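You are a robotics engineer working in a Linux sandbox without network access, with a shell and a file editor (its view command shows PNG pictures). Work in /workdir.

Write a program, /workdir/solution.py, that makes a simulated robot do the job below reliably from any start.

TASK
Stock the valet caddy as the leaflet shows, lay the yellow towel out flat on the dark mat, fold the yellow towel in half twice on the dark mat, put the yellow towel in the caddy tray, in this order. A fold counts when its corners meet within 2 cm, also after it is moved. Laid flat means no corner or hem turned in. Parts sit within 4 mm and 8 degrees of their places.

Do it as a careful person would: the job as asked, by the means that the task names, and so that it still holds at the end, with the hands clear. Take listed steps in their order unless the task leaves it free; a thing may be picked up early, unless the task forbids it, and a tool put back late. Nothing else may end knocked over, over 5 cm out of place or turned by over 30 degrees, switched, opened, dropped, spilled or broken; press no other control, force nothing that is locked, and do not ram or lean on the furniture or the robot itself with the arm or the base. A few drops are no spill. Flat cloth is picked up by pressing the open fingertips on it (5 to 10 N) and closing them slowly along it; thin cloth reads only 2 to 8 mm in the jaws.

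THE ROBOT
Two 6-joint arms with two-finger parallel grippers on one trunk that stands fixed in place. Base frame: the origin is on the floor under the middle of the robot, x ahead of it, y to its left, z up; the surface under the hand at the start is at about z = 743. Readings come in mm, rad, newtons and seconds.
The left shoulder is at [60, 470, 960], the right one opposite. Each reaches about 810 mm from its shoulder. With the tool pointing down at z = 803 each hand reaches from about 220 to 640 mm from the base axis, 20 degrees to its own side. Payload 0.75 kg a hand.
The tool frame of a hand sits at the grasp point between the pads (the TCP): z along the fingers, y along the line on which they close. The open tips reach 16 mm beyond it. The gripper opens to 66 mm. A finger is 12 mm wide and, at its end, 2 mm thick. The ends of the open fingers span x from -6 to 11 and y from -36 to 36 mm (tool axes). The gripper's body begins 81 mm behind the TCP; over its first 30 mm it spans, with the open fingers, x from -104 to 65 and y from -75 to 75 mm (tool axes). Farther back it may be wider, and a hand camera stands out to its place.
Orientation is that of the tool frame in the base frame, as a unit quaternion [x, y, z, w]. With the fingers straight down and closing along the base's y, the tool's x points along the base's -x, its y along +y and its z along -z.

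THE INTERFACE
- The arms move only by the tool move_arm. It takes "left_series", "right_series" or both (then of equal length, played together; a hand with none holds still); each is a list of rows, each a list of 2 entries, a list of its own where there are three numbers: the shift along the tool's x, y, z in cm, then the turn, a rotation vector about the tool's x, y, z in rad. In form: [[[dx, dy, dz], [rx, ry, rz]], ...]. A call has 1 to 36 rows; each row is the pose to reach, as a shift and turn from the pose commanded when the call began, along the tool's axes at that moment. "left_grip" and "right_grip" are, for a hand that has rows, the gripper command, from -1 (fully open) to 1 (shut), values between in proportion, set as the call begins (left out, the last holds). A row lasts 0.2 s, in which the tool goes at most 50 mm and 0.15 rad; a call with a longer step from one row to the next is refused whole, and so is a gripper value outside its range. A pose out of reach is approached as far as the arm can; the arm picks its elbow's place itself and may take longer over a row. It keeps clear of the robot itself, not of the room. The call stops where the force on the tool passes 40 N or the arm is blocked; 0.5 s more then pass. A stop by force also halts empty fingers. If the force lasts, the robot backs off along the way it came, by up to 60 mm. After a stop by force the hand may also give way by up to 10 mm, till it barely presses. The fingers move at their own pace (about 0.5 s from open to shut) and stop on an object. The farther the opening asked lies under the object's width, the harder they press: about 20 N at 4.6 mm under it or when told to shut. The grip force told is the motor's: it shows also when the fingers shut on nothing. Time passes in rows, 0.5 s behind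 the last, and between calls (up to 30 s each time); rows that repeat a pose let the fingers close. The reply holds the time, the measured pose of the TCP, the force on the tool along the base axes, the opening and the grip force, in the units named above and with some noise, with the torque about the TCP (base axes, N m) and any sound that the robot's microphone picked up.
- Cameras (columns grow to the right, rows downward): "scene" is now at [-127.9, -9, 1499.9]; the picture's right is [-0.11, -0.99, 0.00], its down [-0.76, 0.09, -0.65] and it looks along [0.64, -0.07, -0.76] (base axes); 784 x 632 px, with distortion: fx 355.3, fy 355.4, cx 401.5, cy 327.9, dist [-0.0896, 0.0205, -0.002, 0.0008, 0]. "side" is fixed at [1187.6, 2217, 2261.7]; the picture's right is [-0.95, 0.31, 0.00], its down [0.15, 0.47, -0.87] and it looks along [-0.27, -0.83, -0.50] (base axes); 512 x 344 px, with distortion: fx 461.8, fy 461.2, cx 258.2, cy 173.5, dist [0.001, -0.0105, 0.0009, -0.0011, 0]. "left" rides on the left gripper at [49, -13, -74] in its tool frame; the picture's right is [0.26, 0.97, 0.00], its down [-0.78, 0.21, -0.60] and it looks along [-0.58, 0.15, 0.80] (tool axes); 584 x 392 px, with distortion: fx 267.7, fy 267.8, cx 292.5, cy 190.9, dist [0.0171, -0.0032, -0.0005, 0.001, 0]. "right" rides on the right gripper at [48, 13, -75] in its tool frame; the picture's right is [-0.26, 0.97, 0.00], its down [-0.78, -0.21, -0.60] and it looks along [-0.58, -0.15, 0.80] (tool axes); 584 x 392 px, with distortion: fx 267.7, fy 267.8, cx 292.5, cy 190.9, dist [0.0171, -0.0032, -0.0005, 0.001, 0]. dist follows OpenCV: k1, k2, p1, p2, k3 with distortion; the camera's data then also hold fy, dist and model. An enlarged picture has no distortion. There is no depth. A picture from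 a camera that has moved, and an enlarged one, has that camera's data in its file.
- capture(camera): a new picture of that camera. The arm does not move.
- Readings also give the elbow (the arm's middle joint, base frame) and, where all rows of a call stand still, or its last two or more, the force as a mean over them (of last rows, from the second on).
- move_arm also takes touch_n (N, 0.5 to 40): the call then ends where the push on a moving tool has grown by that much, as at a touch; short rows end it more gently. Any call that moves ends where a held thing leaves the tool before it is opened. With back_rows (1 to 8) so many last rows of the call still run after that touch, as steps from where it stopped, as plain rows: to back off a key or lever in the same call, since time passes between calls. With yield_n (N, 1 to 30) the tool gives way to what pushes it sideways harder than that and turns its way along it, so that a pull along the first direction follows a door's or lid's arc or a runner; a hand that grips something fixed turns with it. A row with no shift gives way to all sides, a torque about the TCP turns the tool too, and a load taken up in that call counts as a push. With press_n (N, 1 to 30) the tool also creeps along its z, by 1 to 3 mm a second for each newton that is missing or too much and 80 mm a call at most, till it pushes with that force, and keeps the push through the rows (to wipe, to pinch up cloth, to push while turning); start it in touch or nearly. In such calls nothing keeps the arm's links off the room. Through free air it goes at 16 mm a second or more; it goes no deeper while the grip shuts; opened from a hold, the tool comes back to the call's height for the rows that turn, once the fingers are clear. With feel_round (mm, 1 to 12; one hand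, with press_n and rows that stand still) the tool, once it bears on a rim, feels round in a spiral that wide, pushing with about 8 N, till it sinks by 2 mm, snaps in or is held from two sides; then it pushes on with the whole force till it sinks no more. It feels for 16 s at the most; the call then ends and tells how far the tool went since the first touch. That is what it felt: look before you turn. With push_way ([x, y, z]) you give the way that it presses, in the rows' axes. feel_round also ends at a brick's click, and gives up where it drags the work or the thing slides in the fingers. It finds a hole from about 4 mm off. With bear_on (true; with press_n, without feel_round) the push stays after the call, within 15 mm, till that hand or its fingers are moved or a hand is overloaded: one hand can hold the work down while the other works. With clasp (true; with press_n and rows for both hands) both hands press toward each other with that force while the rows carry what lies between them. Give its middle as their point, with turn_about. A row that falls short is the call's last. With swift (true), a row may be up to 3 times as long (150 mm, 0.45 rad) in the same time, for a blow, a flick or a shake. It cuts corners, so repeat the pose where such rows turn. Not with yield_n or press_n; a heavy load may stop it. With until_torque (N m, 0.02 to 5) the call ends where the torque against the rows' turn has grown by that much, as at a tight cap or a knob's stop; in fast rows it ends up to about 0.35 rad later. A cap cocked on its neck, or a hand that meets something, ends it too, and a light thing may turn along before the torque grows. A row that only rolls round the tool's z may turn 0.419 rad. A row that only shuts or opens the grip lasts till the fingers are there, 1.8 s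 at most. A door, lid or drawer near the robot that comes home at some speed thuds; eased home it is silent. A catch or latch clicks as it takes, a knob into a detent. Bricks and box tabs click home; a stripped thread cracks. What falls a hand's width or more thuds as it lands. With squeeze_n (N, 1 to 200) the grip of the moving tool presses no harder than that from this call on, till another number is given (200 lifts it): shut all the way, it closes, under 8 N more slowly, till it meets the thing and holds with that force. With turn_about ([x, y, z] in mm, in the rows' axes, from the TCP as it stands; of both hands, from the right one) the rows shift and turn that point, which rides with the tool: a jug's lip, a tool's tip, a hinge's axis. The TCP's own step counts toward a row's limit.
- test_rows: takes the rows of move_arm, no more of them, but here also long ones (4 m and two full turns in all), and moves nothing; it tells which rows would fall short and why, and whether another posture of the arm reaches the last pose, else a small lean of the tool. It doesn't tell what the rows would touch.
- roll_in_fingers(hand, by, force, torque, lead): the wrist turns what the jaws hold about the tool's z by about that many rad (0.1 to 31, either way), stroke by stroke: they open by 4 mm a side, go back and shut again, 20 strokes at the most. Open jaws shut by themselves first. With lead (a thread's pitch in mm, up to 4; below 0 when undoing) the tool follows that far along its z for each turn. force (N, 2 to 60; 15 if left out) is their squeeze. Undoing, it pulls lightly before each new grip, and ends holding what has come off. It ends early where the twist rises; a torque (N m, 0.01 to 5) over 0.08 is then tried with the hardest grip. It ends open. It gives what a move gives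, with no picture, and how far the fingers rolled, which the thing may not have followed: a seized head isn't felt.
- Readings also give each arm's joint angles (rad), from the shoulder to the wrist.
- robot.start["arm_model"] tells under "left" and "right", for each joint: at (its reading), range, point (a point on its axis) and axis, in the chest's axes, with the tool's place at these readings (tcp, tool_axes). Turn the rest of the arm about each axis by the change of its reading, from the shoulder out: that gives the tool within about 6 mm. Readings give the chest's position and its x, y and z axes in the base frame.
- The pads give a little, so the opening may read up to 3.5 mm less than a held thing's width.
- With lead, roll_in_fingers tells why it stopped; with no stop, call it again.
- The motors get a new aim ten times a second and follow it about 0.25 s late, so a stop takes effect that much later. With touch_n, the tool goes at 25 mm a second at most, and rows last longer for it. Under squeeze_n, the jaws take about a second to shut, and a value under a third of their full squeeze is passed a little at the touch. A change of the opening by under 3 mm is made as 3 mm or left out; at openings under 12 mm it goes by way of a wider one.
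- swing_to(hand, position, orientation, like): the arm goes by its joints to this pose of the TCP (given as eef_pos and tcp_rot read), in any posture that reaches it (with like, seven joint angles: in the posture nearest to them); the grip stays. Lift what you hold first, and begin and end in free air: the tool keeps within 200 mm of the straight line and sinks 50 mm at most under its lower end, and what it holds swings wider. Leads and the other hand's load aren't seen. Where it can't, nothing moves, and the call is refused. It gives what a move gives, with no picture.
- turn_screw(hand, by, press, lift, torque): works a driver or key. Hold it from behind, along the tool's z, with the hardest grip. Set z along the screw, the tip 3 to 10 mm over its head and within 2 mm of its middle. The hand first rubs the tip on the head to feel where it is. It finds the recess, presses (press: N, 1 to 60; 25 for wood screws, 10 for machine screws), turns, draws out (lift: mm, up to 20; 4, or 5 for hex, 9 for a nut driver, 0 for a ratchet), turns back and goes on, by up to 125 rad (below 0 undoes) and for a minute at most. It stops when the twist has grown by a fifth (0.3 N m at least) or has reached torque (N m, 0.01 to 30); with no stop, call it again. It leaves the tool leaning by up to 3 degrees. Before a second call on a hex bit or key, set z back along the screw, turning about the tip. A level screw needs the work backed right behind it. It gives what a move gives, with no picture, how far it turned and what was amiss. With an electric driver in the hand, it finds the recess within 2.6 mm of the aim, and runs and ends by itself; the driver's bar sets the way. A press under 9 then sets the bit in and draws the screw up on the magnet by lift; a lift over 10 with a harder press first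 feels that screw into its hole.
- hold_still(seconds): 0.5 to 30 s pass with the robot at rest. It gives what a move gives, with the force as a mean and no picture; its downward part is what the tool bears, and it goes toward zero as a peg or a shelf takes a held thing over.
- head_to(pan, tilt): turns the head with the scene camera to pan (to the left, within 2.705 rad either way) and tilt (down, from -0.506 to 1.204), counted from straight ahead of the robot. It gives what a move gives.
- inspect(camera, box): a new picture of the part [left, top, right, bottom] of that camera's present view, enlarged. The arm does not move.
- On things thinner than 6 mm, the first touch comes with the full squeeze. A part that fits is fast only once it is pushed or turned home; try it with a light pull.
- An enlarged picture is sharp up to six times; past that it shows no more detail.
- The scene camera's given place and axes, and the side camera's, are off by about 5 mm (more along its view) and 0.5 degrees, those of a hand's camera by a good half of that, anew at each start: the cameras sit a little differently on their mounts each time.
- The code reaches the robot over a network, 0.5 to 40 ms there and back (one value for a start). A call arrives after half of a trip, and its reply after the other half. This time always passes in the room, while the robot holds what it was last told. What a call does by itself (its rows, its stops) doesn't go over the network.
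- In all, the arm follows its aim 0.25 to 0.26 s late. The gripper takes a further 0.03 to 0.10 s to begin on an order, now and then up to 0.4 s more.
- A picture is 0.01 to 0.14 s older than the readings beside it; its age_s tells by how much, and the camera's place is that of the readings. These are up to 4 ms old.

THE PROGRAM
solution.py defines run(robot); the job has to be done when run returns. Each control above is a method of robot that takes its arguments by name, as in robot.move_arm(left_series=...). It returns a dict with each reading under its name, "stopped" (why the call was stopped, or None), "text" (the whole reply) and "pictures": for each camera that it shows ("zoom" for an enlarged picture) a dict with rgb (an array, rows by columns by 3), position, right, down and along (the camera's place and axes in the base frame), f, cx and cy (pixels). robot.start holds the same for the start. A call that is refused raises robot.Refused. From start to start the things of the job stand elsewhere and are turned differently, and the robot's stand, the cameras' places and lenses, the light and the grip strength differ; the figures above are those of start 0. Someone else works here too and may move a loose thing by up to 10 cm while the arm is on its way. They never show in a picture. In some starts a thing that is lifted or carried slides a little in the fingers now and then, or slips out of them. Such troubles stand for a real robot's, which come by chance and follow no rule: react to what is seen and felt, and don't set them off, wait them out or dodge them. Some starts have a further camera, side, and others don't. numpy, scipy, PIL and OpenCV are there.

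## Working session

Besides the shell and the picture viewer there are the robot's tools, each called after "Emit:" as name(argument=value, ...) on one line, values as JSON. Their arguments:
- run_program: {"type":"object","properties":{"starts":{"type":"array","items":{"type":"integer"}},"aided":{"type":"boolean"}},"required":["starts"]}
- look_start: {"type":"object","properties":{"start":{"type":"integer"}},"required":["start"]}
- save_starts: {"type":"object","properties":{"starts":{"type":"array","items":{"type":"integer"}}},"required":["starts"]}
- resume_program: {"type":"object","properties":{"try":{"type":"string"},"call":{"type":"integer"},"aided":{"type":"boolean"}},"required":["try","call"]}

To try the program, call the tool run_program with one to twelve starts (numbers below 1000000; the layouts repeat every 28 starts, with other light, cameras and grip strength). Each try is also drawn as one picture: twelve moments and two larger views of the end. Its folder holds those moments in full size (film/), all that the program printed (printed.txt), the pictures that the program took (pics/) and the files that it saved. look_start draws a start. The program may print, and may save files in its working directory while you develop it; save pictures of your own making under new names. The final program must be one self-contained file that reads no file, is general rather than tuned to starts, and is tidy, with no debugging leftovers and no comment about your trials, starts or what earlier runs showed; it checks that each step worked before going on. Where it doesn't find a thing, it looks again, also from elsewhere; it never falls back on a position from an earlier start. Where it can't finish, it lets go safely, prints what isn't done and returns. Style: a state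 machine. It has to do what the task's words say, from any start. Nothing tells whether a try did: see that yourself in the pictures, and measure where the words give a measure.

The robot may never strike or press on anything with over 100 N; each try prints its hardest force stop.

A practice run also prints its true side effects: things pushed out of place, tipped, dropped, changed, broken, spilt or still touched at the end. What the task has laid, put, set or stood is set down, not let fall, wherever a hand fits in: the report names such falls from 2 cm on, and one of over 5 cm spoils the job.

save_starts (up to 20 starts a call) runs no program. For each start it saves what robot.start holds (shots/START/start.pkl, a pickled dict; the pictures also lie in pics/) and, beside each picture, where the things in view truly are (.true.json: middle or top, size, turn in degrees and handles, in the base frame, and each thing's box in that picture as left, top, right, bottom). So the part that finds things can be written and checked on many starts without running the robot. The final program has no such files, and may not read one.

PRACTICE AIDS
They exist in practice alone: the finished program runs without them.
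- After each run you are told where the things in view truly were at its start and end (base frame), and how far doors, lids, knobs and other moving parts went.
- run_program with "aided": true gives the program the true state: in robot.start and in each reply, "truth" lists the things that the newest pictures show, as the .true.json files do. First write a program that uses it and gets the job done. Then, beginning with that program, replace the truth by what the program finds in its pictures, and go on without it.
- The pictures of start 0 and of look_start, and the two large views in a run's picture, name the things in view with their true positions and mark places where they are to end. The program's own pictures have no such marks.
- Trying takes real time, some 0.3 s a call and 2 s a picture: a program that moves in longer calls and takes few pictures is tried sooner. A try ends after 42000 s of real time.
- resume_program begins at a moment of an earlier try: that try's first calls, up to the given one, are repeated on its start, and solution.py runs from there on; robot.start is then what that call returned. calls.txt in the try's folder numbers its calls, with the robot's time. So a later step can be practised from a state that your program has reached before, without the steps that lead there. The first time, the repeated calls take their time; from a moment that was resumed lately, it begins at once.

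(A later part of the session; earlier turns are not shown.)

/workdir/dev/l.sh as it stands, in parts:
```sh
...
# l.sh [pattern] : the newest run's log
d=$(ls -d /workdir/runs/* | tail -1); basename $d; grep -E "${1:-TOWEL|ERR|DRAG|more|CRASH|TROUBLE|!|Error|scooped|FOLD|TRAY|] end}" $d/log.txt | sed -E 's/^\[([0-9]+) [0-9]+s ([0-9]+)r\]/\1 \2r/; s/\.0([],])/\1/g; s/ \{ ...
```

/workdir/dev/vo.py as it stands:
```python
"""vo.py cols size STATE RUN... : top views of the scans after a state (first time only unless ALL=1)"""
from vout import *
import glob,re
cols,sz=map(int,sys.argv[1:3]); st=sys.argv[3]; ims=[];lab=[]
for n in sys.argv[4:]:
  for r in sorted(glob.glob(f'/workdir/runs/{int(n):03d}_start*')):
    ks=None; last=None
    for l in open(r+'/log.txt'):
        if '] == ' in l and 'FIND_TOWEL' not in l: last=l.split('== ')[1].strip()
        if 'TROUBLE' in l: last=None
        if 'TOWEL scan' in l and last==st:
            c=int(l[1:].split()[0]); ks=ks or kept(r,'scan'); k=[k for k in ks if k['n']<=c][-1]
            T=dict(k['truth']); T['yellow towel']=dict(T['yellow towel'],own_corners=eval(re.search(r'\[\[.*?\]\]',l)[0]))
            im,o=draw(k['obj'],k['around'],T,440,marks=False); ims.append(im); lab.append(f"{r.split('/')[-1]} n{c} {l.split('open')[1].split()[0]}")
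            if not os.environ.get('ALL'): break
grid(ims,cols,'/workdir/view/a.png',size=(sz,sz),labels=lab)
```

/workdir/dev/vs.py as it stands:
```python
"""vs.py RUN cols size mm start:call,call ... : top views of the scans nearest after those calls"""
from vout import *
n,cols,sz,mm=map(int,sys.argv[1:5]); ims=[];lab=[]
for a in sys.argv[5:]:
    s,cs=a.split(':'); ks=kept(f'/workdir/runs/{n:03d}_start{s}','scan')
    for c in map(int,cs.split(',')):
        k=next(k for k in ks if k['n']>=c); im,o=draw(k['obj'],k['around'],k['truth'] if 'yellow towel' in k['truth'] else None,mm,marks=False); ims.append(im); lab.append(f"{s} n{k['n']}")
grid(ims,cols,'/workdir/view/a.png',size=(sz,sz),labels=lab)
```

View /workdir/view/a.png

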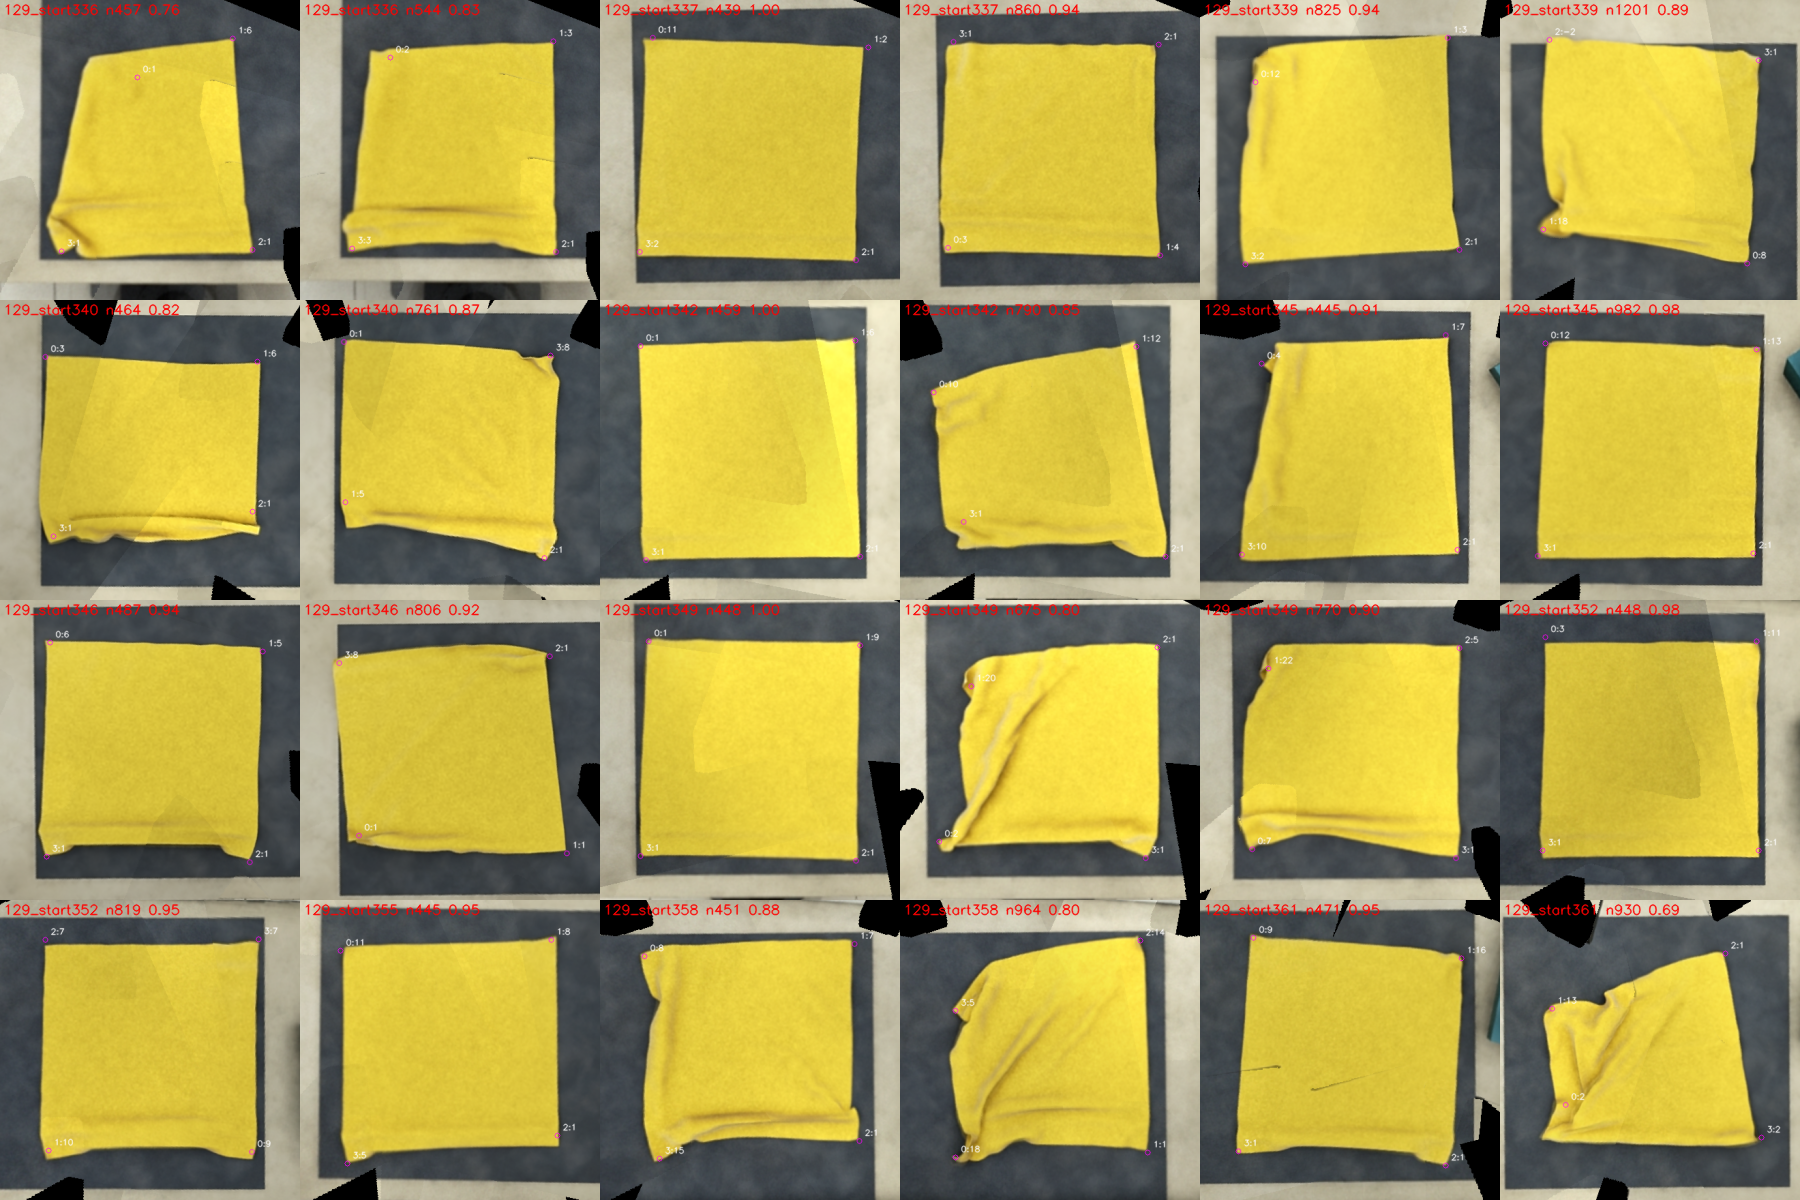

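```bash
cd /workdir/dev; sed -i "s/if k\['n'\]>=c)/if k['n']>=c-1)/" vs.py; python3 vs.py 136 6 300 440 396:457 396:490 396:525 397:471 397:498 397:565 405:458 405:482 398:769 398:801 398:831 398:904 403:472 403:500 403:530 403:560 400:475 400:540 393:731 393:793 416:464 416:495 392:547 392:645; grep -A22 "== STRETCH" ../runs/136_start405/log.txt | head -30 | cut -c1-170
```

```text
[458 715s 1094r] == STRETCH
[458 715s 1094r] SAVED job
[458 715s 1094r] slacks [[0,1],[5.4,0.0]] [[1,2],[7.9,10.0]] [[2,3],[9.2,0.0]] [[0,3],[3.96,0.0]]
[458 715s 1094r] HEM [1,2] [-3.8,10.1] [-4.2,-9.9]
[462 729s 1106r]   down [-0.2,0.9,19.0] [-3.23,-4.75]
[463 730s 1107r]   down [-0.7,1.3,10.1] [-7.8,-0.7]
[464 732s 1108r]   down [1.28,-1.65,3.9] [-4.8,-5.6]
[465 733s 1113r]   pressed [280.5,124.4,744.7] [-6.2,11.0,14.5]
[467 736s 1122r]   down [0.3,-0.1,19.8] [-2.78,1.37]
[468 737s 1127r]   down [-0.2,-0.3,10.1] [-3.29,1.8]
[469 738s 1131r]   down [-1.44,-1.92,2.06] [-10.6,-6.4]
[470 740s 1138r]   pressed [272.4,-165.9,745.0] [-3.4,-6.4,13.6]
[471 742s 1144r]   drag [-0.88,4.57] lead [-3.1,10.5] [3.9,-8.8,9.8]
[472 743s 1149r]   drag [-0.89,-3.71] lead [-3.3,-9.5] [5.6,9.1,11.8]
[476 749s 1168r] == FIND_TOWEL
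[476 749s 1168r] SAVED job
[482 760s 1180r] TOWEL scan [[581.0,127.0,746.0],[569.0,-186.0,747.0],[258.0,-165.0,745.0],[266.0,133.0,744.0]] open 0.95 top 755.00 {}
[482 760s 1180r] measures [426.4,-23.0] -0.03 [-17.9,2.9,-12.3,-7.9] rag 13.14 area 0.99
[482 760s 1180r] measures [426.4,-23.0] -0.03 [-17.9,2.9,-12.3,-7.9] rag 13.14 area 0.99
[482 760s 1180r] measures [426.4,-23.0] -0.03 [-17.9,2.9,-12.3,-7.9] rag 13.14 area 0.99
[482 760s 1180r] slacks [[0,1],[4.46,0.0]] [[2,3],[7.9,0.0]] [[0,3],[4.42,0.0]]
[482 760s 1180r] == SMOOTH
[482 760s 1180r] SAVED job
--
[598 993s 1582r] == STRETCH
[598 993s 1582r] SAVED job
[598 993s 1582r] slacks [[0,1],[17.1,0.0]] [[1,2],[0.0,0.0]] [[2,3],[11.5,0.0]] [[0,3],[3.6,10.7]]
[598 993s 1582r] HEM [0,3] [4.5,7.5] [3.5,-8.1]
[602 1006s 1591r]   down [-3.1,-0.2,12.9] [-0.85,-1.79]
[602 1006s 1591r]   down [-3.1,-0.2,12.9] [-0.85,-1.79]
```

View /workdir/view/a.png

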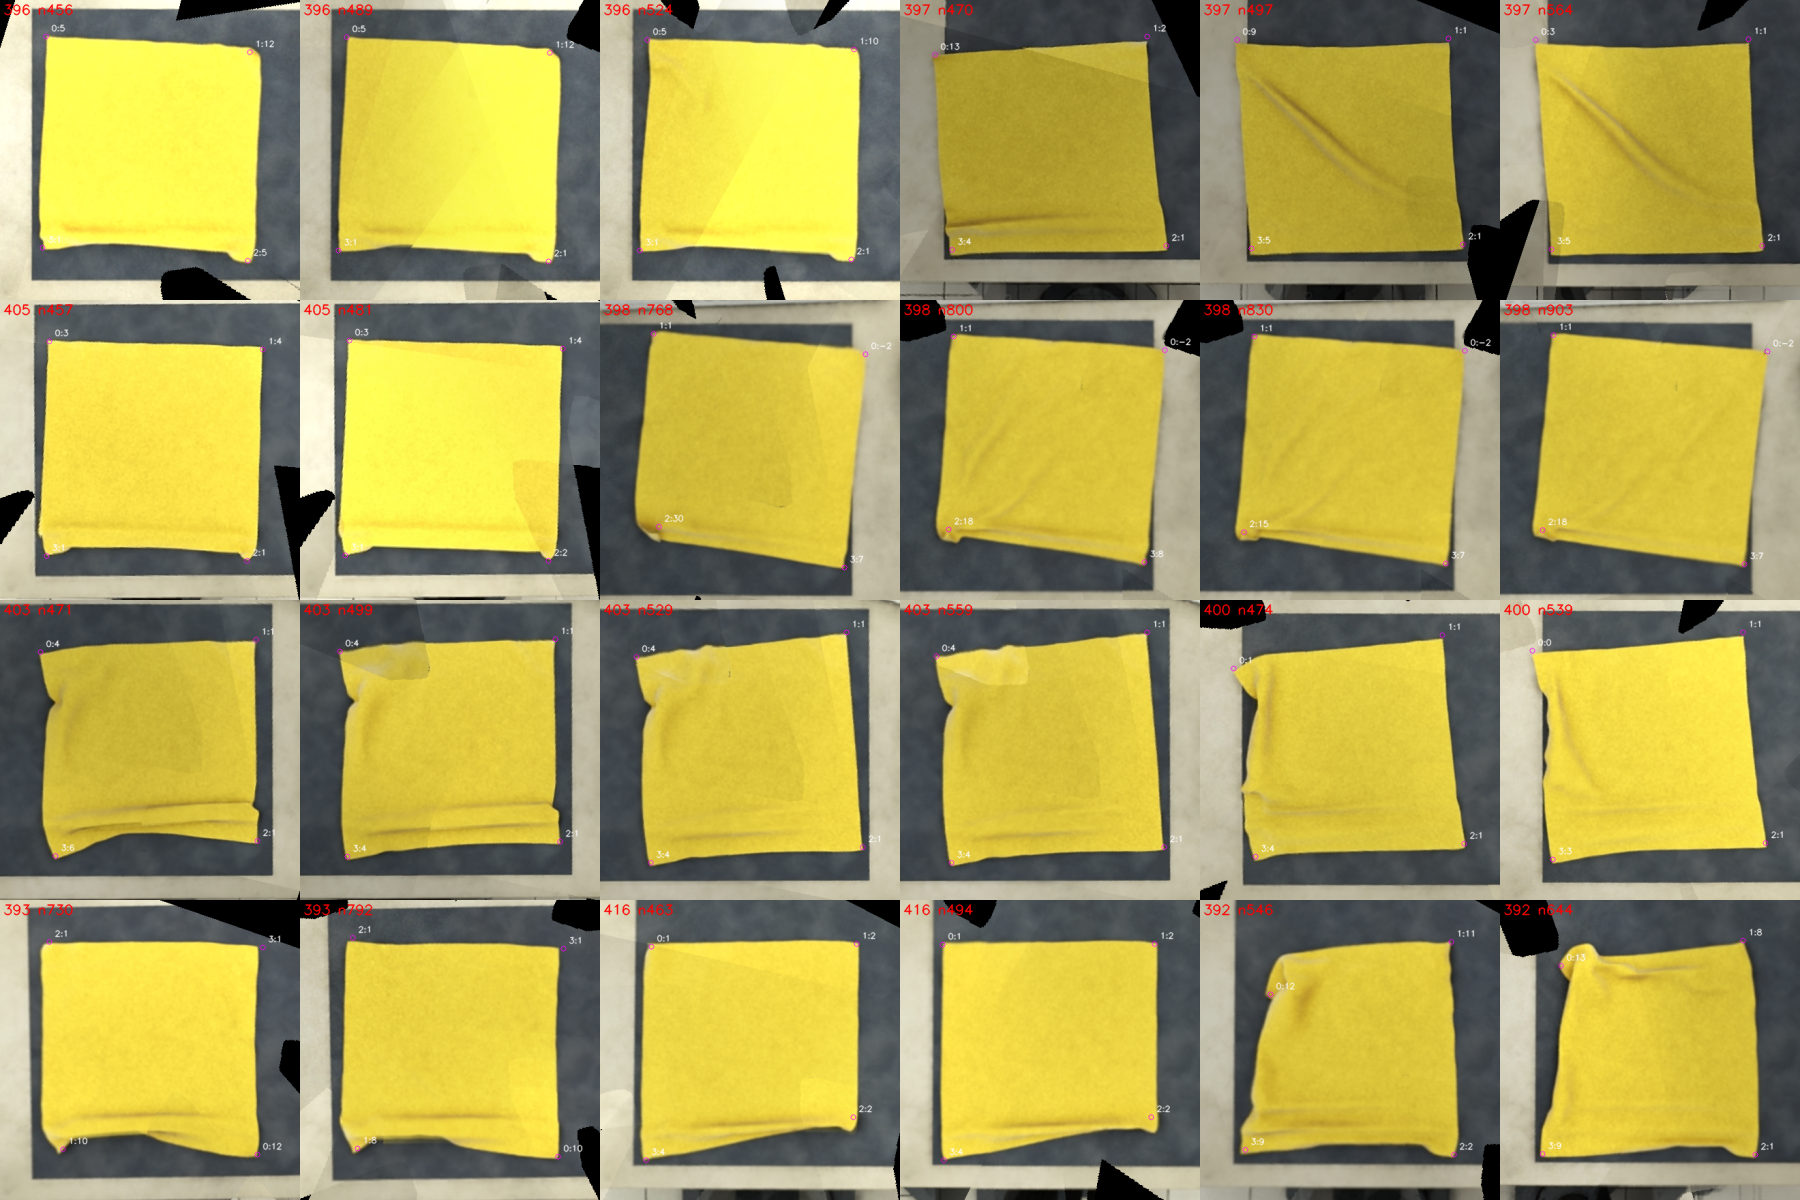

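```bash
cd /workdir/dev; python3 vo.py 5 380 OPEN_OUT 135; cd ..; for r in 110 113 114 117 129 135 136; do echo -n "$r: $(ls -d runs/${r}_start* | wc -l) starts; stock fails: "; grep -l "Not done: stock" runs/${r}_start*/printed.txt | tr '\n' ' '; echo; done; for r in 129 136 135; do for d in runs/${r}_start*; do echo -n "${d:5} "; awk '/== OPEN_OUT/{f=1} f&&/laid2/{g=1} g&&/TOWEL|span|pressed|unpinch/{sub(/^\[[^]]*\] +/,""); printf "%s | ", $0} g&&/TOWEL scan/{exit}' $d/log.txt | sed -E 's/\.0([],])/\1/g; s/top [0-9.]+ \{\}//g; s/TOWEL //g; s/unpinch[^|]*\| unpinch[^|]*\| unpinch[^|]*\| //' | cut -c1-420; echo; done; done
```

```text
110: 12 starts; stock fails: 
113: 12 starts; stock fails: 
114: 12 starts; stock fails: 
117: 1 starts; stock fails: 
129: 12 starts; stock fails: 
135: 12 starts; stock fails: runs/135_start386/printed.txt runs/135_start389/printed.txt 
136: 12 starts; stock fails: runs/136_start407/printed.txt 
129_start336 laid2 [[551,-41,744],[610,-181,748],[338,-216,746],[343,71,744]] open 0.65  | span 250.92 247.42 | pressed [365.4,55.4,753.1] [-5.5,4.1,10] | pressed [365.9,55.1,753.3] [-6.5,6.6,7.9] | pressed [363.8,-193.7,745.1] [-7.4,-4.7,14.2] | unpinch [331.9,62.3,745.2] [334.1,-199.4,745.7] | == FIND_| scan [[551,-41,744],[608,-181,749],[298,-210,744],[296,70,744]] open 0.76  | 

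129_start337 laid2 [[601,126,755],[593,-185,745],[316,-174,750],[322,144,747]] open 0.87  | span 270.03 266.08 | pressed [345.3,114.7,745.9] [-2.4,1.9,4.6] | pressed [345.8,114.5,744.9] [-4.6,4.2,8.7] | pressed [347.2,-144.9,747] [-2.1,-2.6,5.3] | pressed [347.6,-144.8,746.4] [-4.1,-5.4,10.5] | unpinch [316.8,121.1,744.7] [314.7,-150.3,745.7] | == FIND_| scan [[590,126,754],[576,-190,745],[264,-172,744],[276,145,745]] open 1.00  

129_start339 laid2 [[529,146,754],[586,-139,745],[306,-155,761],[309,158,745]] open 0.76  | span 260.40 256.46 | pressed [337.4,131.2,745.6] [-6.9,7.3,11.3] | pressed [337.4,131.2,745.6] [-5.5,8,9] | pressed [335.2,-125.5,753.2] [-6.7,-3.6,9.9] | unpinch [306.9,133.5,746.3] [306.5,-133.5,744.8] | == FIND_| scan [[520,143,755],[585,-139,746],[274,-156,744],[253,158,745]] open 0.94  | 

129_start340 laid2 [[577,89,746],[565,-219,749],[348,-211,745],[313,79,755]] open 0.81  | span 244.87 243.12 | pressed [338.4,42.4,749.1] [-4.8,3.8,8.9] | pressed [338.4,42.4,749.1] [-4.9,4.2,8.8] | pressed [341.8,-190.1,752.3] [-4.2,-2.7,9.3] | unpinch [304.5,49.5,743.9] [306.9,-196.6,744.7] | == FIND_| scan [[572,92,746],[565,-219,749],[345,-212,744],[309,80,744]] open 0.82  | 

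129_start342 laid2 [[592,154,744],[593,-157,749],[311,-159,750],[314,157,744]] open 0.87  | span 271.04 269.10 | pressed [345.1,135.7,749.9] [-0.8,0.8,4.3] | pressed [345.3,135,746.3] [-4.7,4.7,11.4] | pressed [345.1,135.2,746.3] [-2.4,1.3,9.1] | pressed [342.8,-133.7,745.8] [-6.1,-3.5,11] | pressed [342.8,-133.7,745.7] [-5.6,-5.2,10.2] | unpinch [311.6,139.1,745.8] [314,-136.9,746] | == FIND_| scan [[577,164,744],[585,-151,749],

129_start345 laid2 [[552,133,749],[603,-134,750],[334,-155,744],[318,161,748]] open 0.74  | span 257.72 254.12 | pressed [342.4,128,745.3] [-7.3,9.1,12.4] | pressed [346.8,-126.5,746.3] [-4.5,-4.8,7.8] | pressed [346.8,-126.5,746.2] [-5.6,-4.3,8.7] | unpinch [313.4,131.2,745.4] [318.2,-133.6,744.8] | == FIND_| scan [[553,132,747],[595,-138,750],[280,-155,744],[273,161,753]] open 0.91  | 

129_start346 laid2 [[595,132,749],[592,-174,748],[327,-177,744],[326,140,744]] open 0.86  | span 268.24 265.82 | pressed [341.3,119.1,745.3] [-10.1,10.4,9.5] | pressed [348.2,-146.3,753.1] [-2.7,-3,7.7] | pressed [349,-146,752.9] [-1.6,-1.1,8.6] | unpinch [312.9,122.1,745.6] [314.4,-152.3,745.1] | == FIND_| scan [[584,129,749],[571,-183,748],[262,-164,744],[270,134,744]] open 0.94  | 

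129_start349 laid2 [[595,115,744],[589,-183,751],[308,-177,750],[319,140,744]] open 0.86  | span 268.90 266.84 | pressed [344.3,112.1,747.1] [-2.6,2.7,4] | pressed [344.8,111.7,746.2] [-4.4,4.5,9.2] | pressed [344.8,111.7,746.2] [-5.2,4.8,8.2] | pressed [344.2,-149.7,745.9] [-4.8,-7.6,14.2] | pressed [344.3,-149.8,745.9] [-4.4,-5,10.6] | unpinch [314.1,117.9,745] [313,-154.4,746] | == FIND_| scan [[580,129,744],[574,-181,752],[25

129_start352 laid2 [[604,153,746],[601,-154,754],[332,-159,747],[327,157,744]] open 0.85  | span 272.74 269.54 | pressed [346.9,134.7,746.2] [-7,7.8,10.8] | pressed [346.8,134.7,746.4] [-5.9,5.6,7.6] | pressed [351.9,-134.2,748.5] [-2,-1.7,4] | pressed [352.1,-133.7,746.3] [-2.7,-4.6,10.2] | pressed [352,-133.9,746.4] [-1.9,-2.7,9.6] | unpinch [316.4,137.2,745.6] [318.6,-138.3,745.1] | == FIND_| scan [[590,153,746],[584,-157,754]

129_start355 laid2 [[588,157,754],[597,-152,751],[339,-155,744],[317,159,744]] open 0.86  | span 267.55 264.29 | pressed [344.3,127,747.1] [-1.9,-0.5,3.7] | pressed [344.3,127.1,746.1] [-5.2,5.8,10.8] | pressed [344.3,127.1,746.1] [-4,3.9,10.1] | pressed [341.8,-132.2,744.7] [-7.5,-9.1,11.4] | unpinch [313.6,135,746] [313.2,-136.3,744.7] | == FIND_| scan [[574,164,754],[590,-145,751],[303,-154,744],[262,154,748]] open 0.95  | 

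129_start358 laid2 [[555,170,751],[577,-134,750],[293,-144,758],[287,137,755]] open 0.81  | span 253.54 251.52 | pressed [336.4,126.7,745.3] [-7.9,8.1,12.9] | pressed [334.4,-120.6,748.7] [-5,-4.7,8] | pressed [334.2,-120.4,748.1] [-6.6,-5.2,8.7] | unpinch [306.4,132.3,745.6] [304.1,-127,745.5] | == FIND_| scan [[553,170,751],[571,-138,750],[282,-145,744],[256,148,758]] open 0.88  | 

129_start361 laid2 [[607,161,752],[578,-143,759],[299,-129,759],[327,187,753]] open 0.90  | span 265.60 263.58 | pressed [346.4,150.7,748.3] [-4.9,3.1,5.5] | pressed [346.7,150.3,746.2] [-4.2,3.3,9.1] | pressed [346.7,150.3,746.2] [-5.8,2.1,9] | pressed [338.5,-103.6,746.1] [-7.8,-7.1,10.7] | pressed [338.5,-103.6,746.1] [-7.1,-7.9,9.1] | unpinch [316.7,156.7,746] [311,-109.1,746.7] | == FIND_| scan [[594,159,752],[564,-146,759],

136_start392 laid2 [[470,-17,764],[385,-213,766],[512,-99,752],[321,86,762]] open 0.34  | span 282.88 286.30 | pressed [359.9,70.6,747.2] [-7.2,8.8,10.6] | pressed [360.4,70.2,747.5] [-7.8,8.5,8.8] | pressed [358,-205.4,748.6] [-8.5,-5.4,9.8] | pressed [358.2,-205.3,748.7] [-8.4,-4.4,8] | unpinch [329.7,82.8,745.5] [329.4,-213.6,746.6] | == FIND_| scan [[474,-36,768],[342,-236,756],[461,-144,771],[279,92,747]] open 0.40  | 

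136_start393 laid2 [[600,131,752],[581,-181,760],[326,-173,744],[331,143,744]] open 0.85  | span 260.71 257.12 | pressed [342.5,113.9,744.6] [-7.8,8.1,11.2] | pressed [346.2,-142.5,745.5] [-3.1,-3.9,7.8] | pressed [346.2,-142.5,745.3] [-3.7,-4.3,10] | unpinch [314.4,119.4,744.6] [312.9,-149.9,745.2] | == FIND_| scan [[592,126,751],[565,-186,761],[266,-172,744],[276,144,745]] open 0.99  | 

136_start396 laid2 [[607,74,748],[585,-224,755],[333,-224,744],[323,89,750]] open 0.87  | span 264.46 260.72 | pressed [341.8,55.5,751.3] [-4.5,3.4,7.2] | pressed [341.2,56,746.4] [-5.7,4.1,6.6] | pressed [341.3,55.8,746.1] [-5.5,3.9,7.9] | pressed [344.1,-195.2,747.9] [-2,-1.1,4.1] | pressed [344.8,-195,745.5] [-3.2,-1,9.1] | unpinch [309.3,66.5,744.9] [311.2,-204.9,745.2] | == FIND_| scan [[593,76,748],[570,-223,755],[264,-220,

136_start397 laid2 [[581,63,756],[606,-248,744],[343,-277,744],[348,31,744]] open 0.80  | span 262.73 260.12 | pressed [364.1,3.8,748.7] [-1.2,-2.4,7.7] | pressed [364.1,3.8,748.7] [-2.1,-3.1,6.7] | pressed [364.3,-254.3,746.1] [-9.3,-4.6,11.6] | pressed [364.3,-254.3,746.1] [-8.4,-3.8,10.5] | unpinch [333.6,20.4,745.6] [334.3,-262.5,746.2] | == FIND_| scan [[579,63,756],[606,-248,745],[299,-276,744],[293,38,747]] open 0.94  | 

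136_start398 laid2 [[596,151,747],[592,-165,749],[321,-162,744],[321,154,744]] open 0.86  | span 272.71 272.10 | pressed [349,133.6,751.2] [-2.4,1.8,4.2] | pressed [348.4,133.7,746.2] [-4.9,5.3,11.1] | pressed [348.2,133.9,746.2] [-2,3.4,9.1] | pressed [340.5,-136.9,745.9] [-7.8,-8,11.1] | pressed [340.5,-136.9,746] [-7.1,-7,9.5] | unpinch [314.2,140.2,745.4] [310.9,-143.5,746.6] | == FIND_| scan [[574,166,747],[589,-152,749],[27

136_start400 laid2 [[551,160,744],[599,-146,744],[326,-174,767],[328,122,744]] open 0.79  | span 256.90 254.66 | pressed [347.7,105.9,747.1] [-2.2,1.9,5.6] | pressed [348.5,105.3,745.7] [-3.5,1.4,8.1] | pressed [348.5,105.3,745.7] [-2.6,2.2,8.2] | pressed [346.4,-147.6,745.2] [-6.4,-6,13.4] | unpinch [313.8,117.1,745.1] [314.3,-157.4,745.3] | == FIND_| scan [[548,162,744],[597,-144,744],[291,-176,744],[272,130,747]] open 0.90  | 

136_start403 laid2 [[565,173,746],[592,-140,744],[307,-151,752],[330,151,744]] open 0.81  | span 261.70 259.16 | pressed [343.5,127,746.5] [-4.4,4.3,5.1] | pressed [343.8,126.7,746] [-5,4.5,9.7] | pressed [341.5,-126,747.5] [-1.4,-1.7,6.1] | pressed [341.6,-125.9,746.6] [-3.9,-3.7,9.4] | pressed [341.6,-125.9,746.6] [-3,-3.2,9.3] | unpinch [313.8,136.1,746] [309.7,-135.9,745.6] | == FIND_| scan [[560,171,747],[578,-145,744],[283,

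136_start405 laid2 [[594,128,746],[588,-183,748],[321,-176,744],[320,138,744]] open 0.86  | span 267.29 267.01 | pressed [340.9,111.5,745.4] [-6.1,8.3,13.1] | pressed [339.9,-150,744.8] [-8.2,-9.2,14.1] | unpinch [310.6,119.1,745.3] [310.3,-156.4,745.7] | == FIND_| scan [[581,127,746],[569,-186,747],[259,-163,744],[266,131,744]] open 0.95  | 

136_start407 
136_start411 laid2 [[590,163,745],[598,-150,750],[318,-155,749],[315,161,744]] open 0.86  | span 265.34 263.67 | pressed [344.5,130.4,745.9] [-6.5,9.8,12.6] | pressed [344.3,130.5,745.9] [-5.3,4.9,6.3] | pressed [341.6,-129.8,745.7] [-10,-9.4,12.6] | pressed [341.5,-129.8,745.9] [-7.6,-7.6,8] | unpinch [312.1,138.3,745.4] [312.9,-135.5,745.4] | == FIND_| scan [[573,174,745],[590,-140,750],[275,-156,744],[260,158,744]] open 0.99  

136_start414 laid2 [[571,100,748],[310,143,745],[317,-158,753],[494,-162,755]] open 0.72  | span 286.78 283.21 | pressed [336.5,141.4,744.5] [-6.8,7.1,14.5] | pressed [336.1,-136.3,750.5] [-4.8,-4.2,10.1] | pressed [336.1,-136.3,750.5] [-5.4,-4.1,10.2] | unpinch [306,151.6,744.7] [302.3,-145.4,744.2] | == FIND_| scan [[570,101,748],[270,139,749],[327,-158,744],[492,-164,755]] open 0.78  | 

136_start416 laid2 [[611,68,744],[615,-228,745],[354,-229,744],[352,87,744]] open 0.84  | span 273.61 272.80 | pressed [371.2,59.6,752.9] [-4.9,1.9,8.5] | pressed [370.7,60.2,746.3] [-2.2,1.2,8] | pressed [370.7,60.2,746.3] [-4.4,3.8,9.6] | pressed [365.3,-202.8,754.7] [-5.3,-2.3,8.3] | unpinch [341.1,73.5,745.9] [332.1,-212.9,745.7] | == FIND_| scan [[608,74,744],[612,-227,745],[358,-222,745],[295,82,747]] open 0.90  | 

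135_start366 laid2 [[580,81,744],[581,-222,748],[331,-229,758],[322,86,759]] open 0.77  | span 275.71 271.90 | pressed [362.2,60.4,753.3] [-0.6,0.7,2.4] | pressed [363.9,58.4,745.7] [-3.2,5.3,12.1] | pressed [363.9,58.5,745.7] [-3.9,3.5,9.6] | pressed [369.7,-202.1,747.6] [0.6,-0.1,5.2] | pressed [370.1,-201.9,747.1] [0.6,-0.5,10.7] | unpinch [330.7,67.1,745.5] [335.1,-208.4,747.1] | == FIND_| scan [[581,83,744],[582,-222,748],[2

135_start367 laid2 [[507,137,753],[549,-131,754],[297,-153,755],[299,154,750]] open 0.72  | span 268.64 264.09 | pressed [338.9,127.9,750.8] [0.3,-1.1,3.6] | pressed [339.8,127.3,747] [-0.2,-0.3,11.6] | pressed [339.6,127.5,746.9] [0.3,-0.8,9] | pressed [335.9,-130,749] [-1.9,-2.4,2.9] | pressed [337,-128.9,746.4] [-4.1,-6.9,13.2] | pressed [336.8,-129.2,746.4] [-2.2,-4,10] | unpinch [306.1,134.2,746.9] [305,-134.2,746.1] | == FI

135_start368 laid2 [[543,104,746],[560,-201,748],[312,-223,758],[303,75,757]] open 0.74  | span 260.24 253.68 | pressed [345.1,50.6,752.8] [0.1,0.1,2.1] | pressed [346.6,48,746.4] [-0.7,3.6,11.2] | pressed [346.6,48,746.4] [-1.2,1.8,8.6] | pressed [346,-196.8,750] [1.3,0.6,4.1] | pressed [346.7,-196.2,745.9] [-1.7,-2.7,12.3] | pressed [346.5,-196.3,745.9] [0.5,-1.8,9.5] | unpinch [314.4,56.9,746.3] [310.9,-202.7,746.2] | == FIND_

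135_start369 laid2 [[551,55,756],[577,-244,744],[329,-271,756],[327,29,752]] open 0.74  | span 255.87 254.42 | pressed [356.3,-0.7,756.3] [1.3,-1.9,1.6] | pressed [357.7,-3.3,746.6] [-2.8,1.2,6] | pressed [358.1,-3.9,745.9] [-2.6,1.9,9.2] | pressed [358.1,-3.9,745.9] [-2.3,2.2,9.6] | pressed [359.8,-244.4,749.4] [1.3,0.9,4.8] | pressed [360.5,-244,747.9] [-2.7,-2.4,13] | pressed [360.3,-244.2,748] [0.3,0.3,9.7] | unpinch [329.8,6

135_start371 laid2 [[567,-232,753],[342,-220,785],[329,83,757],[551,37,771]] open 0.73  | span 273.50 272.78 | pressed [362.5,55.3,755.7] [0.4,-1,3.4] | pressed [363.5,54.3,748.7] [-2.4,3.2,7.5] | pressed [363.5,54.3,748.7] [-2,3.4,9.2] | pressed [364.9,-207.3,753.4] [1.6,0.2,8.1] | pressed [365.4,-207.7,749.5] [2.1,2.2,4.5] | pressed [365.5,-207.7,748.1] [0.9,-1.1,9.7] | pressed [365.5,-207.7,748.1] [-0.2,-1.6,8.8] | unpinch [33

135_start372 laid2 [[536,143,753],[554,-159,744],[323,-175,753],[311,124,752]] open 0.70  | span 261.54 257.63 | pressed [348.6,104.6,753.1] [1.5,-0.3,2] | pressed [349.6,103.8,745.9] [-1,2.3,12.6] | pressed [349.4,104,745.9] [0,-0.2,9.4] | pressed [346.7,-145.3,748.3] [-0.7,-0.6,3.8] | pressed [347.1,-145,746.7] [-3.3,-3.9,10.7] | pressed [347.1,-145,746.7] [-3.6,-3.3,9.5] | unpinch [316.6,112.7,746.2] [314,-151.8,746.5] | == FI

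135_start374 laid2 [[564,135,755],[596,-168,747],[316,-180,783],[301,132,760]] open 0.86  | span 270.84 267.20 | pressed [346.7,110.6,751.7] [2,-3,4.2] | pressed [347.3,109.9,746.8] [-0.8,3.6,11.4] | pressed [347.2,110.2,746.8] [1.4,-1.8,9.6] | pressed [344.2,-148.8,748.4] [0.1,1,5.3] | pressed [344.7,-148.3,746.5] [-0.8,-0.7,9.3] | pressed [344.7,-148.3,746.5] [-0.9,0.4,10.1] | unpinch [313.1,116.6,747.1] [312,-153.8,746.9] | ==

135_start375 laid2 [[535,161,744],[564,-137,752],[319,-155,749],[307,148,752]] open 0.73  | span 265.56 262.01 | pressed [344,126.6,751.8] [0.5,-1,3.7] | pressed [344.9,126,747.6] [-1.4,1.7,10.9] | pressed [344.7,126.2,747.6] [0.6,-1.4,9.4] | pressed [345,-125.7,750.7] [0.8,0.1,4.8] | pressed [345.5,-125.6,748.3] [-1.8,-2.1,9.8] | pressed [345.5,-125.6,748.3] [-0.3,-1.9,8.9] | unpinch [311.7,133.9,746.7] [313.1,-132.8,746.9] | ==

135_start378 laid2 [[317,149,776],[306,-165,755],[554,-182,744],[566,109,763]] open 0.80  | span 274.98 269.97 | pressed [344.6,119.4,750.5] [1.4,-1.1,3.6] | pressed [345.1,119.1,748.4] [-2.7,0.7,9.4] | pressed [345.1,119.1,748.4] [-2.2,2.5,9.4] | pressed [342.6,-145.1,748.3] [0.9,1,3.5] | pressed [342.9,-144.7,746.4] [-1.5,-0.7,12.1] | pressed [342.8,-144.8,746.4] [-0.1,1.9,9.6] | unpinch [313.5,126.3,747.3] [311,-151.7,746.4] |

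135_start383 laid2 [[557,160,751],[580,-145,749],[332,-152,753],[305,162,753]] open 0.80  | span 259.59 253.92 | pressed [342.3,122.2,749.9] [0.9,0.4,4.1] | pressed [342.9,122.1,746.3] [-2.6,3.3,12.1] | pressed [342.6,122.4,746.2] [-1.2,1.3,9.8] | pressed [344.7,-126,752.4] [1.1,1.9,4.8] | pressed [344.8,-125.9,746.6] [-0.5,-1.4,8] | pressed [344.9,-125.8,746.5] [-1.7,-1.8,9.8] | unpinch [309.4,129.1,746.3] [311.7,-131.6,746.1] |

135_start386 
135_start389 
```

View /workdir/view/a.png

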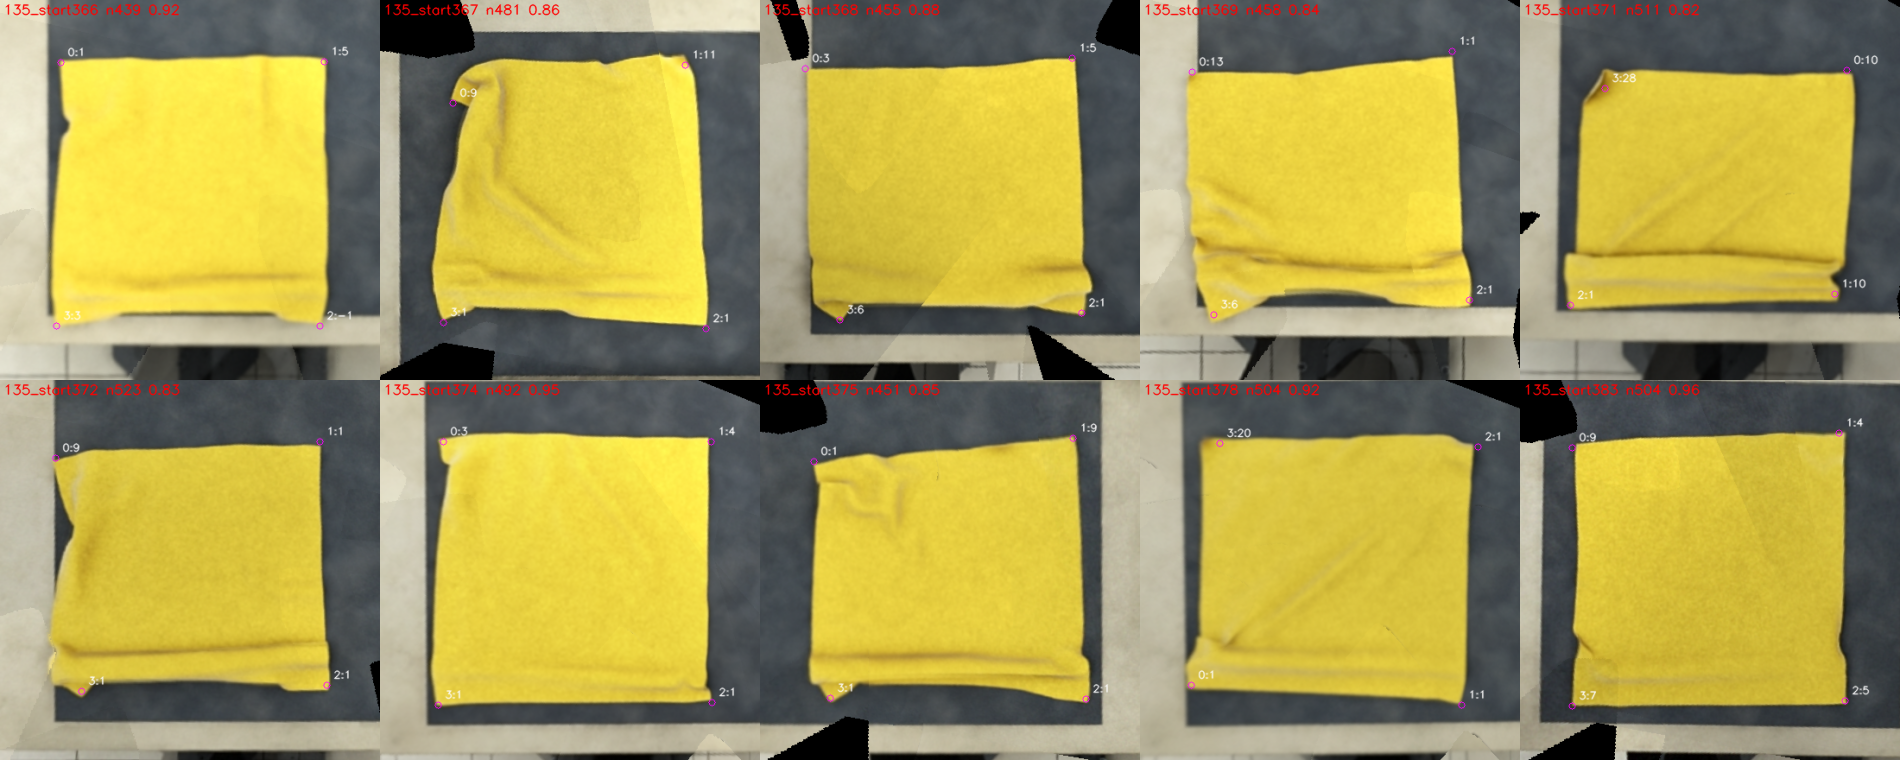

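```bash
cd /workdir; for s in 393 411 398; do echo == $s; awk '/== FOLD_ONCE/{f=1} f&&/== DRAW_OUT/{exit} f' runs/136_start$s/log.txt | grep -E "ERR|SWEEP|hung|TROUBLE|held|pulled|placed|pinched|VARIANT" | sed -E 's/ [0-9]+s [0-9]+r//; s/\.0([],])/\1/g; s/top [0-9.]+ \{\}//' | cut -c1-190; done; cd dev; python3 vs.py 136 4 450 400 393:509 393:540 393:616 411:515 411:545 411:586 398:592 398:630
```

```text
== 393
[511] ERR true [-1.23,4.27]
[524] ERR landed [3.16,-1.4,0.08] [0.19,-0.49,-0.23]
[525] ERR shut [4.76,-4.1,0.27] [-0.94,2.6,-0.21] [1.90,2.20]
[529] TOWEL hung [[304,-211,755],[589,-218,778],[588,-230,786],[317,-241,759]] open 0.13 
[529] ERR end [432,-40] [330.5,-209.2,904.3] [534.9,-213.9,915.3]
[550] SWEEP [0] reach [39.7] edge [0] L3(43,z7) L4(23,z1)
[553] SWEEP [-8.4] reach [40.4] edge [-7.6] L3(43,z7) L4(32,z1)
[556] SWEEP [-16.8] reach [49.6] edge [-6.9] L3(43,z6) L4(40,z1)
[558] SWEEP end [-8.6] [-7.6] L3(42,z9) L4(32,z1)
[570] SWEEP [0] reach [40] edge [0] L1(48,z1) L2(35,z3)
[574] SWEEP [-6.6] reach [45.1] edge [-1.42] L1(54,z2) L2(36,z3)
[578] SWEEP [1.3] reach [37.5] edge [-1.12] L1(46,z2) L2(32,z4)
[582] SWEEP [5.8] reach [33.4] edge [-0.71] L1(41,z2) L2(32,z6)
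[586] SWEEP [8.1] reach [30.9] edge [-1] L1(39,z2) L2(33,z6)
[590] SWEEP [9.4] reach [29.8] edge [-0.73] L1(39,z2) L2(33,z6)
[594] SWEEP [9.5] reach [29.7] edge [-0.82] L1(39,z2) L2(32,z6)
[598] SWEEP [9.6] reach [29.6] edge [-0.76] L1(38,z2) L2(32,z6)
[602] SWEEP [9.9] reach [29.3] edge [-0.82] L1(38,z2) L2(33,z6)
[606] TROUBLE the towel's corners lie too far apart
== 411
[517] ERR true [0.18,-4.24]
[530] ERR landed [-1.4,2.18,0.32] [-0.88,-2.03,0.91]
[531] ERR shut [-5.5,-1,0.1] [1.55,-1.35,0.73] [2.20,1.90]
[535] TOWEL hung [[298,-217,746],[586,-200,768],[586,-207,769],[300,-226,786]] open 0.12 
[535] ERR end [432,-40] [324.9,-212.8,908.5] [540.1,-212.7,917.1]
[555] SWEEP [0] reach [35.1] edge [0] L3(0,z3) L4(32,z1)
[558] SWEEP [-8.9] reach [44] edge [0] L3(1,z2) L4(41,z1)
[561] SWEEP [2.89] reach [32.2] edge [-0.01] L3(-1,z3) L4(29,z1)
[565] SWEEP [6.6] reach [28.5] edge [-0] L3(-2,z2) L4(25,z1)
[569] SWEEP [11.3] reach [23.8] edge [-0.01] L3(-1,z3) L4(21,z1)
[574] TROUBLE the towel's edges are not to be seen
== 398
[514] ERR true [1.64,1.59]
[528] ERR landed [-2.92,4.19,0.4] [-1.62,-1.09,1.24]
[529] ERR shut [-3.5,2.22,0.5] [0.63,2.32,1.3] [2.00,1.80]
[533] TOWEL hung [[298,-177,761],[578,-168,759],[580,-193,758],[291,-178,767]] open 0.10 
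[533] ERR end [432,-8.2] [324.1,-179.6,909.8] [538.9,-181.8,906.1]
[553] SWEEP [0] reach [32.9] edge [0] L3(36,z7) L4(35,z1)
[556] SWEEP [-6.5] reach [38.4] edge [-0.96] L3(36,z12) L4(41,z1)
[559] SWEEP [4.51] reach [32.7] edge [4.4] L3(37,z1) L4(30,z1)
[561] SWEEP end [-0.61] [-0.84] L3(36,z12) L4(35,z1)
[572] SWEEP [0] reach [36] edge [0] L1(35,z1) L2(41,z2)
[576] SWEEP [-9.4] reach [42.6] edge [-2.8] L1(44,z1) L2(37,z2)
[580] SWEEP [2.15] reach [34] edge [0.13] L1(34,z1) L2(35,z2)
[584] SWEEP [5] reach [35] edge [3.95] L1(31,z1) L2(38,z2)
[588] SWEEP end [-1.57] [-0.78] L1(37,z1) L2(38,z2)
[606]   pinched [312.5,-115.9,745.5] 11.00
[607] ERR scooped right 2.60
[613]   pinched [306.1,-3,748.9] 1.80
[614] ERR scooped left 1.80
[615] TOWEL held [[301,-136,748],[591,-132,744],[595,-136,745],[312,-137,761]] open 0.45 
[615] ERR held [33.6,24.6] [32.8,-20.9] [1.80,2.60]
[617] TOWEL pulled [[231,-143,907],[466,-138,744],[448,-171,744],[236,-140,914]] open 0.39 
[619] ERR lower [454.7,-139.6] [456.4,-165.3]
[623] TOWEL placed [[377,-139,755],[466,-138,744],[449,-172,744],[419,-159,761]] open 0.30 
[623] ERR tips [-0.3,0.24,0.1] [-0.2,-2,7.7]
[651] TROUBLE the second fold is not even
```

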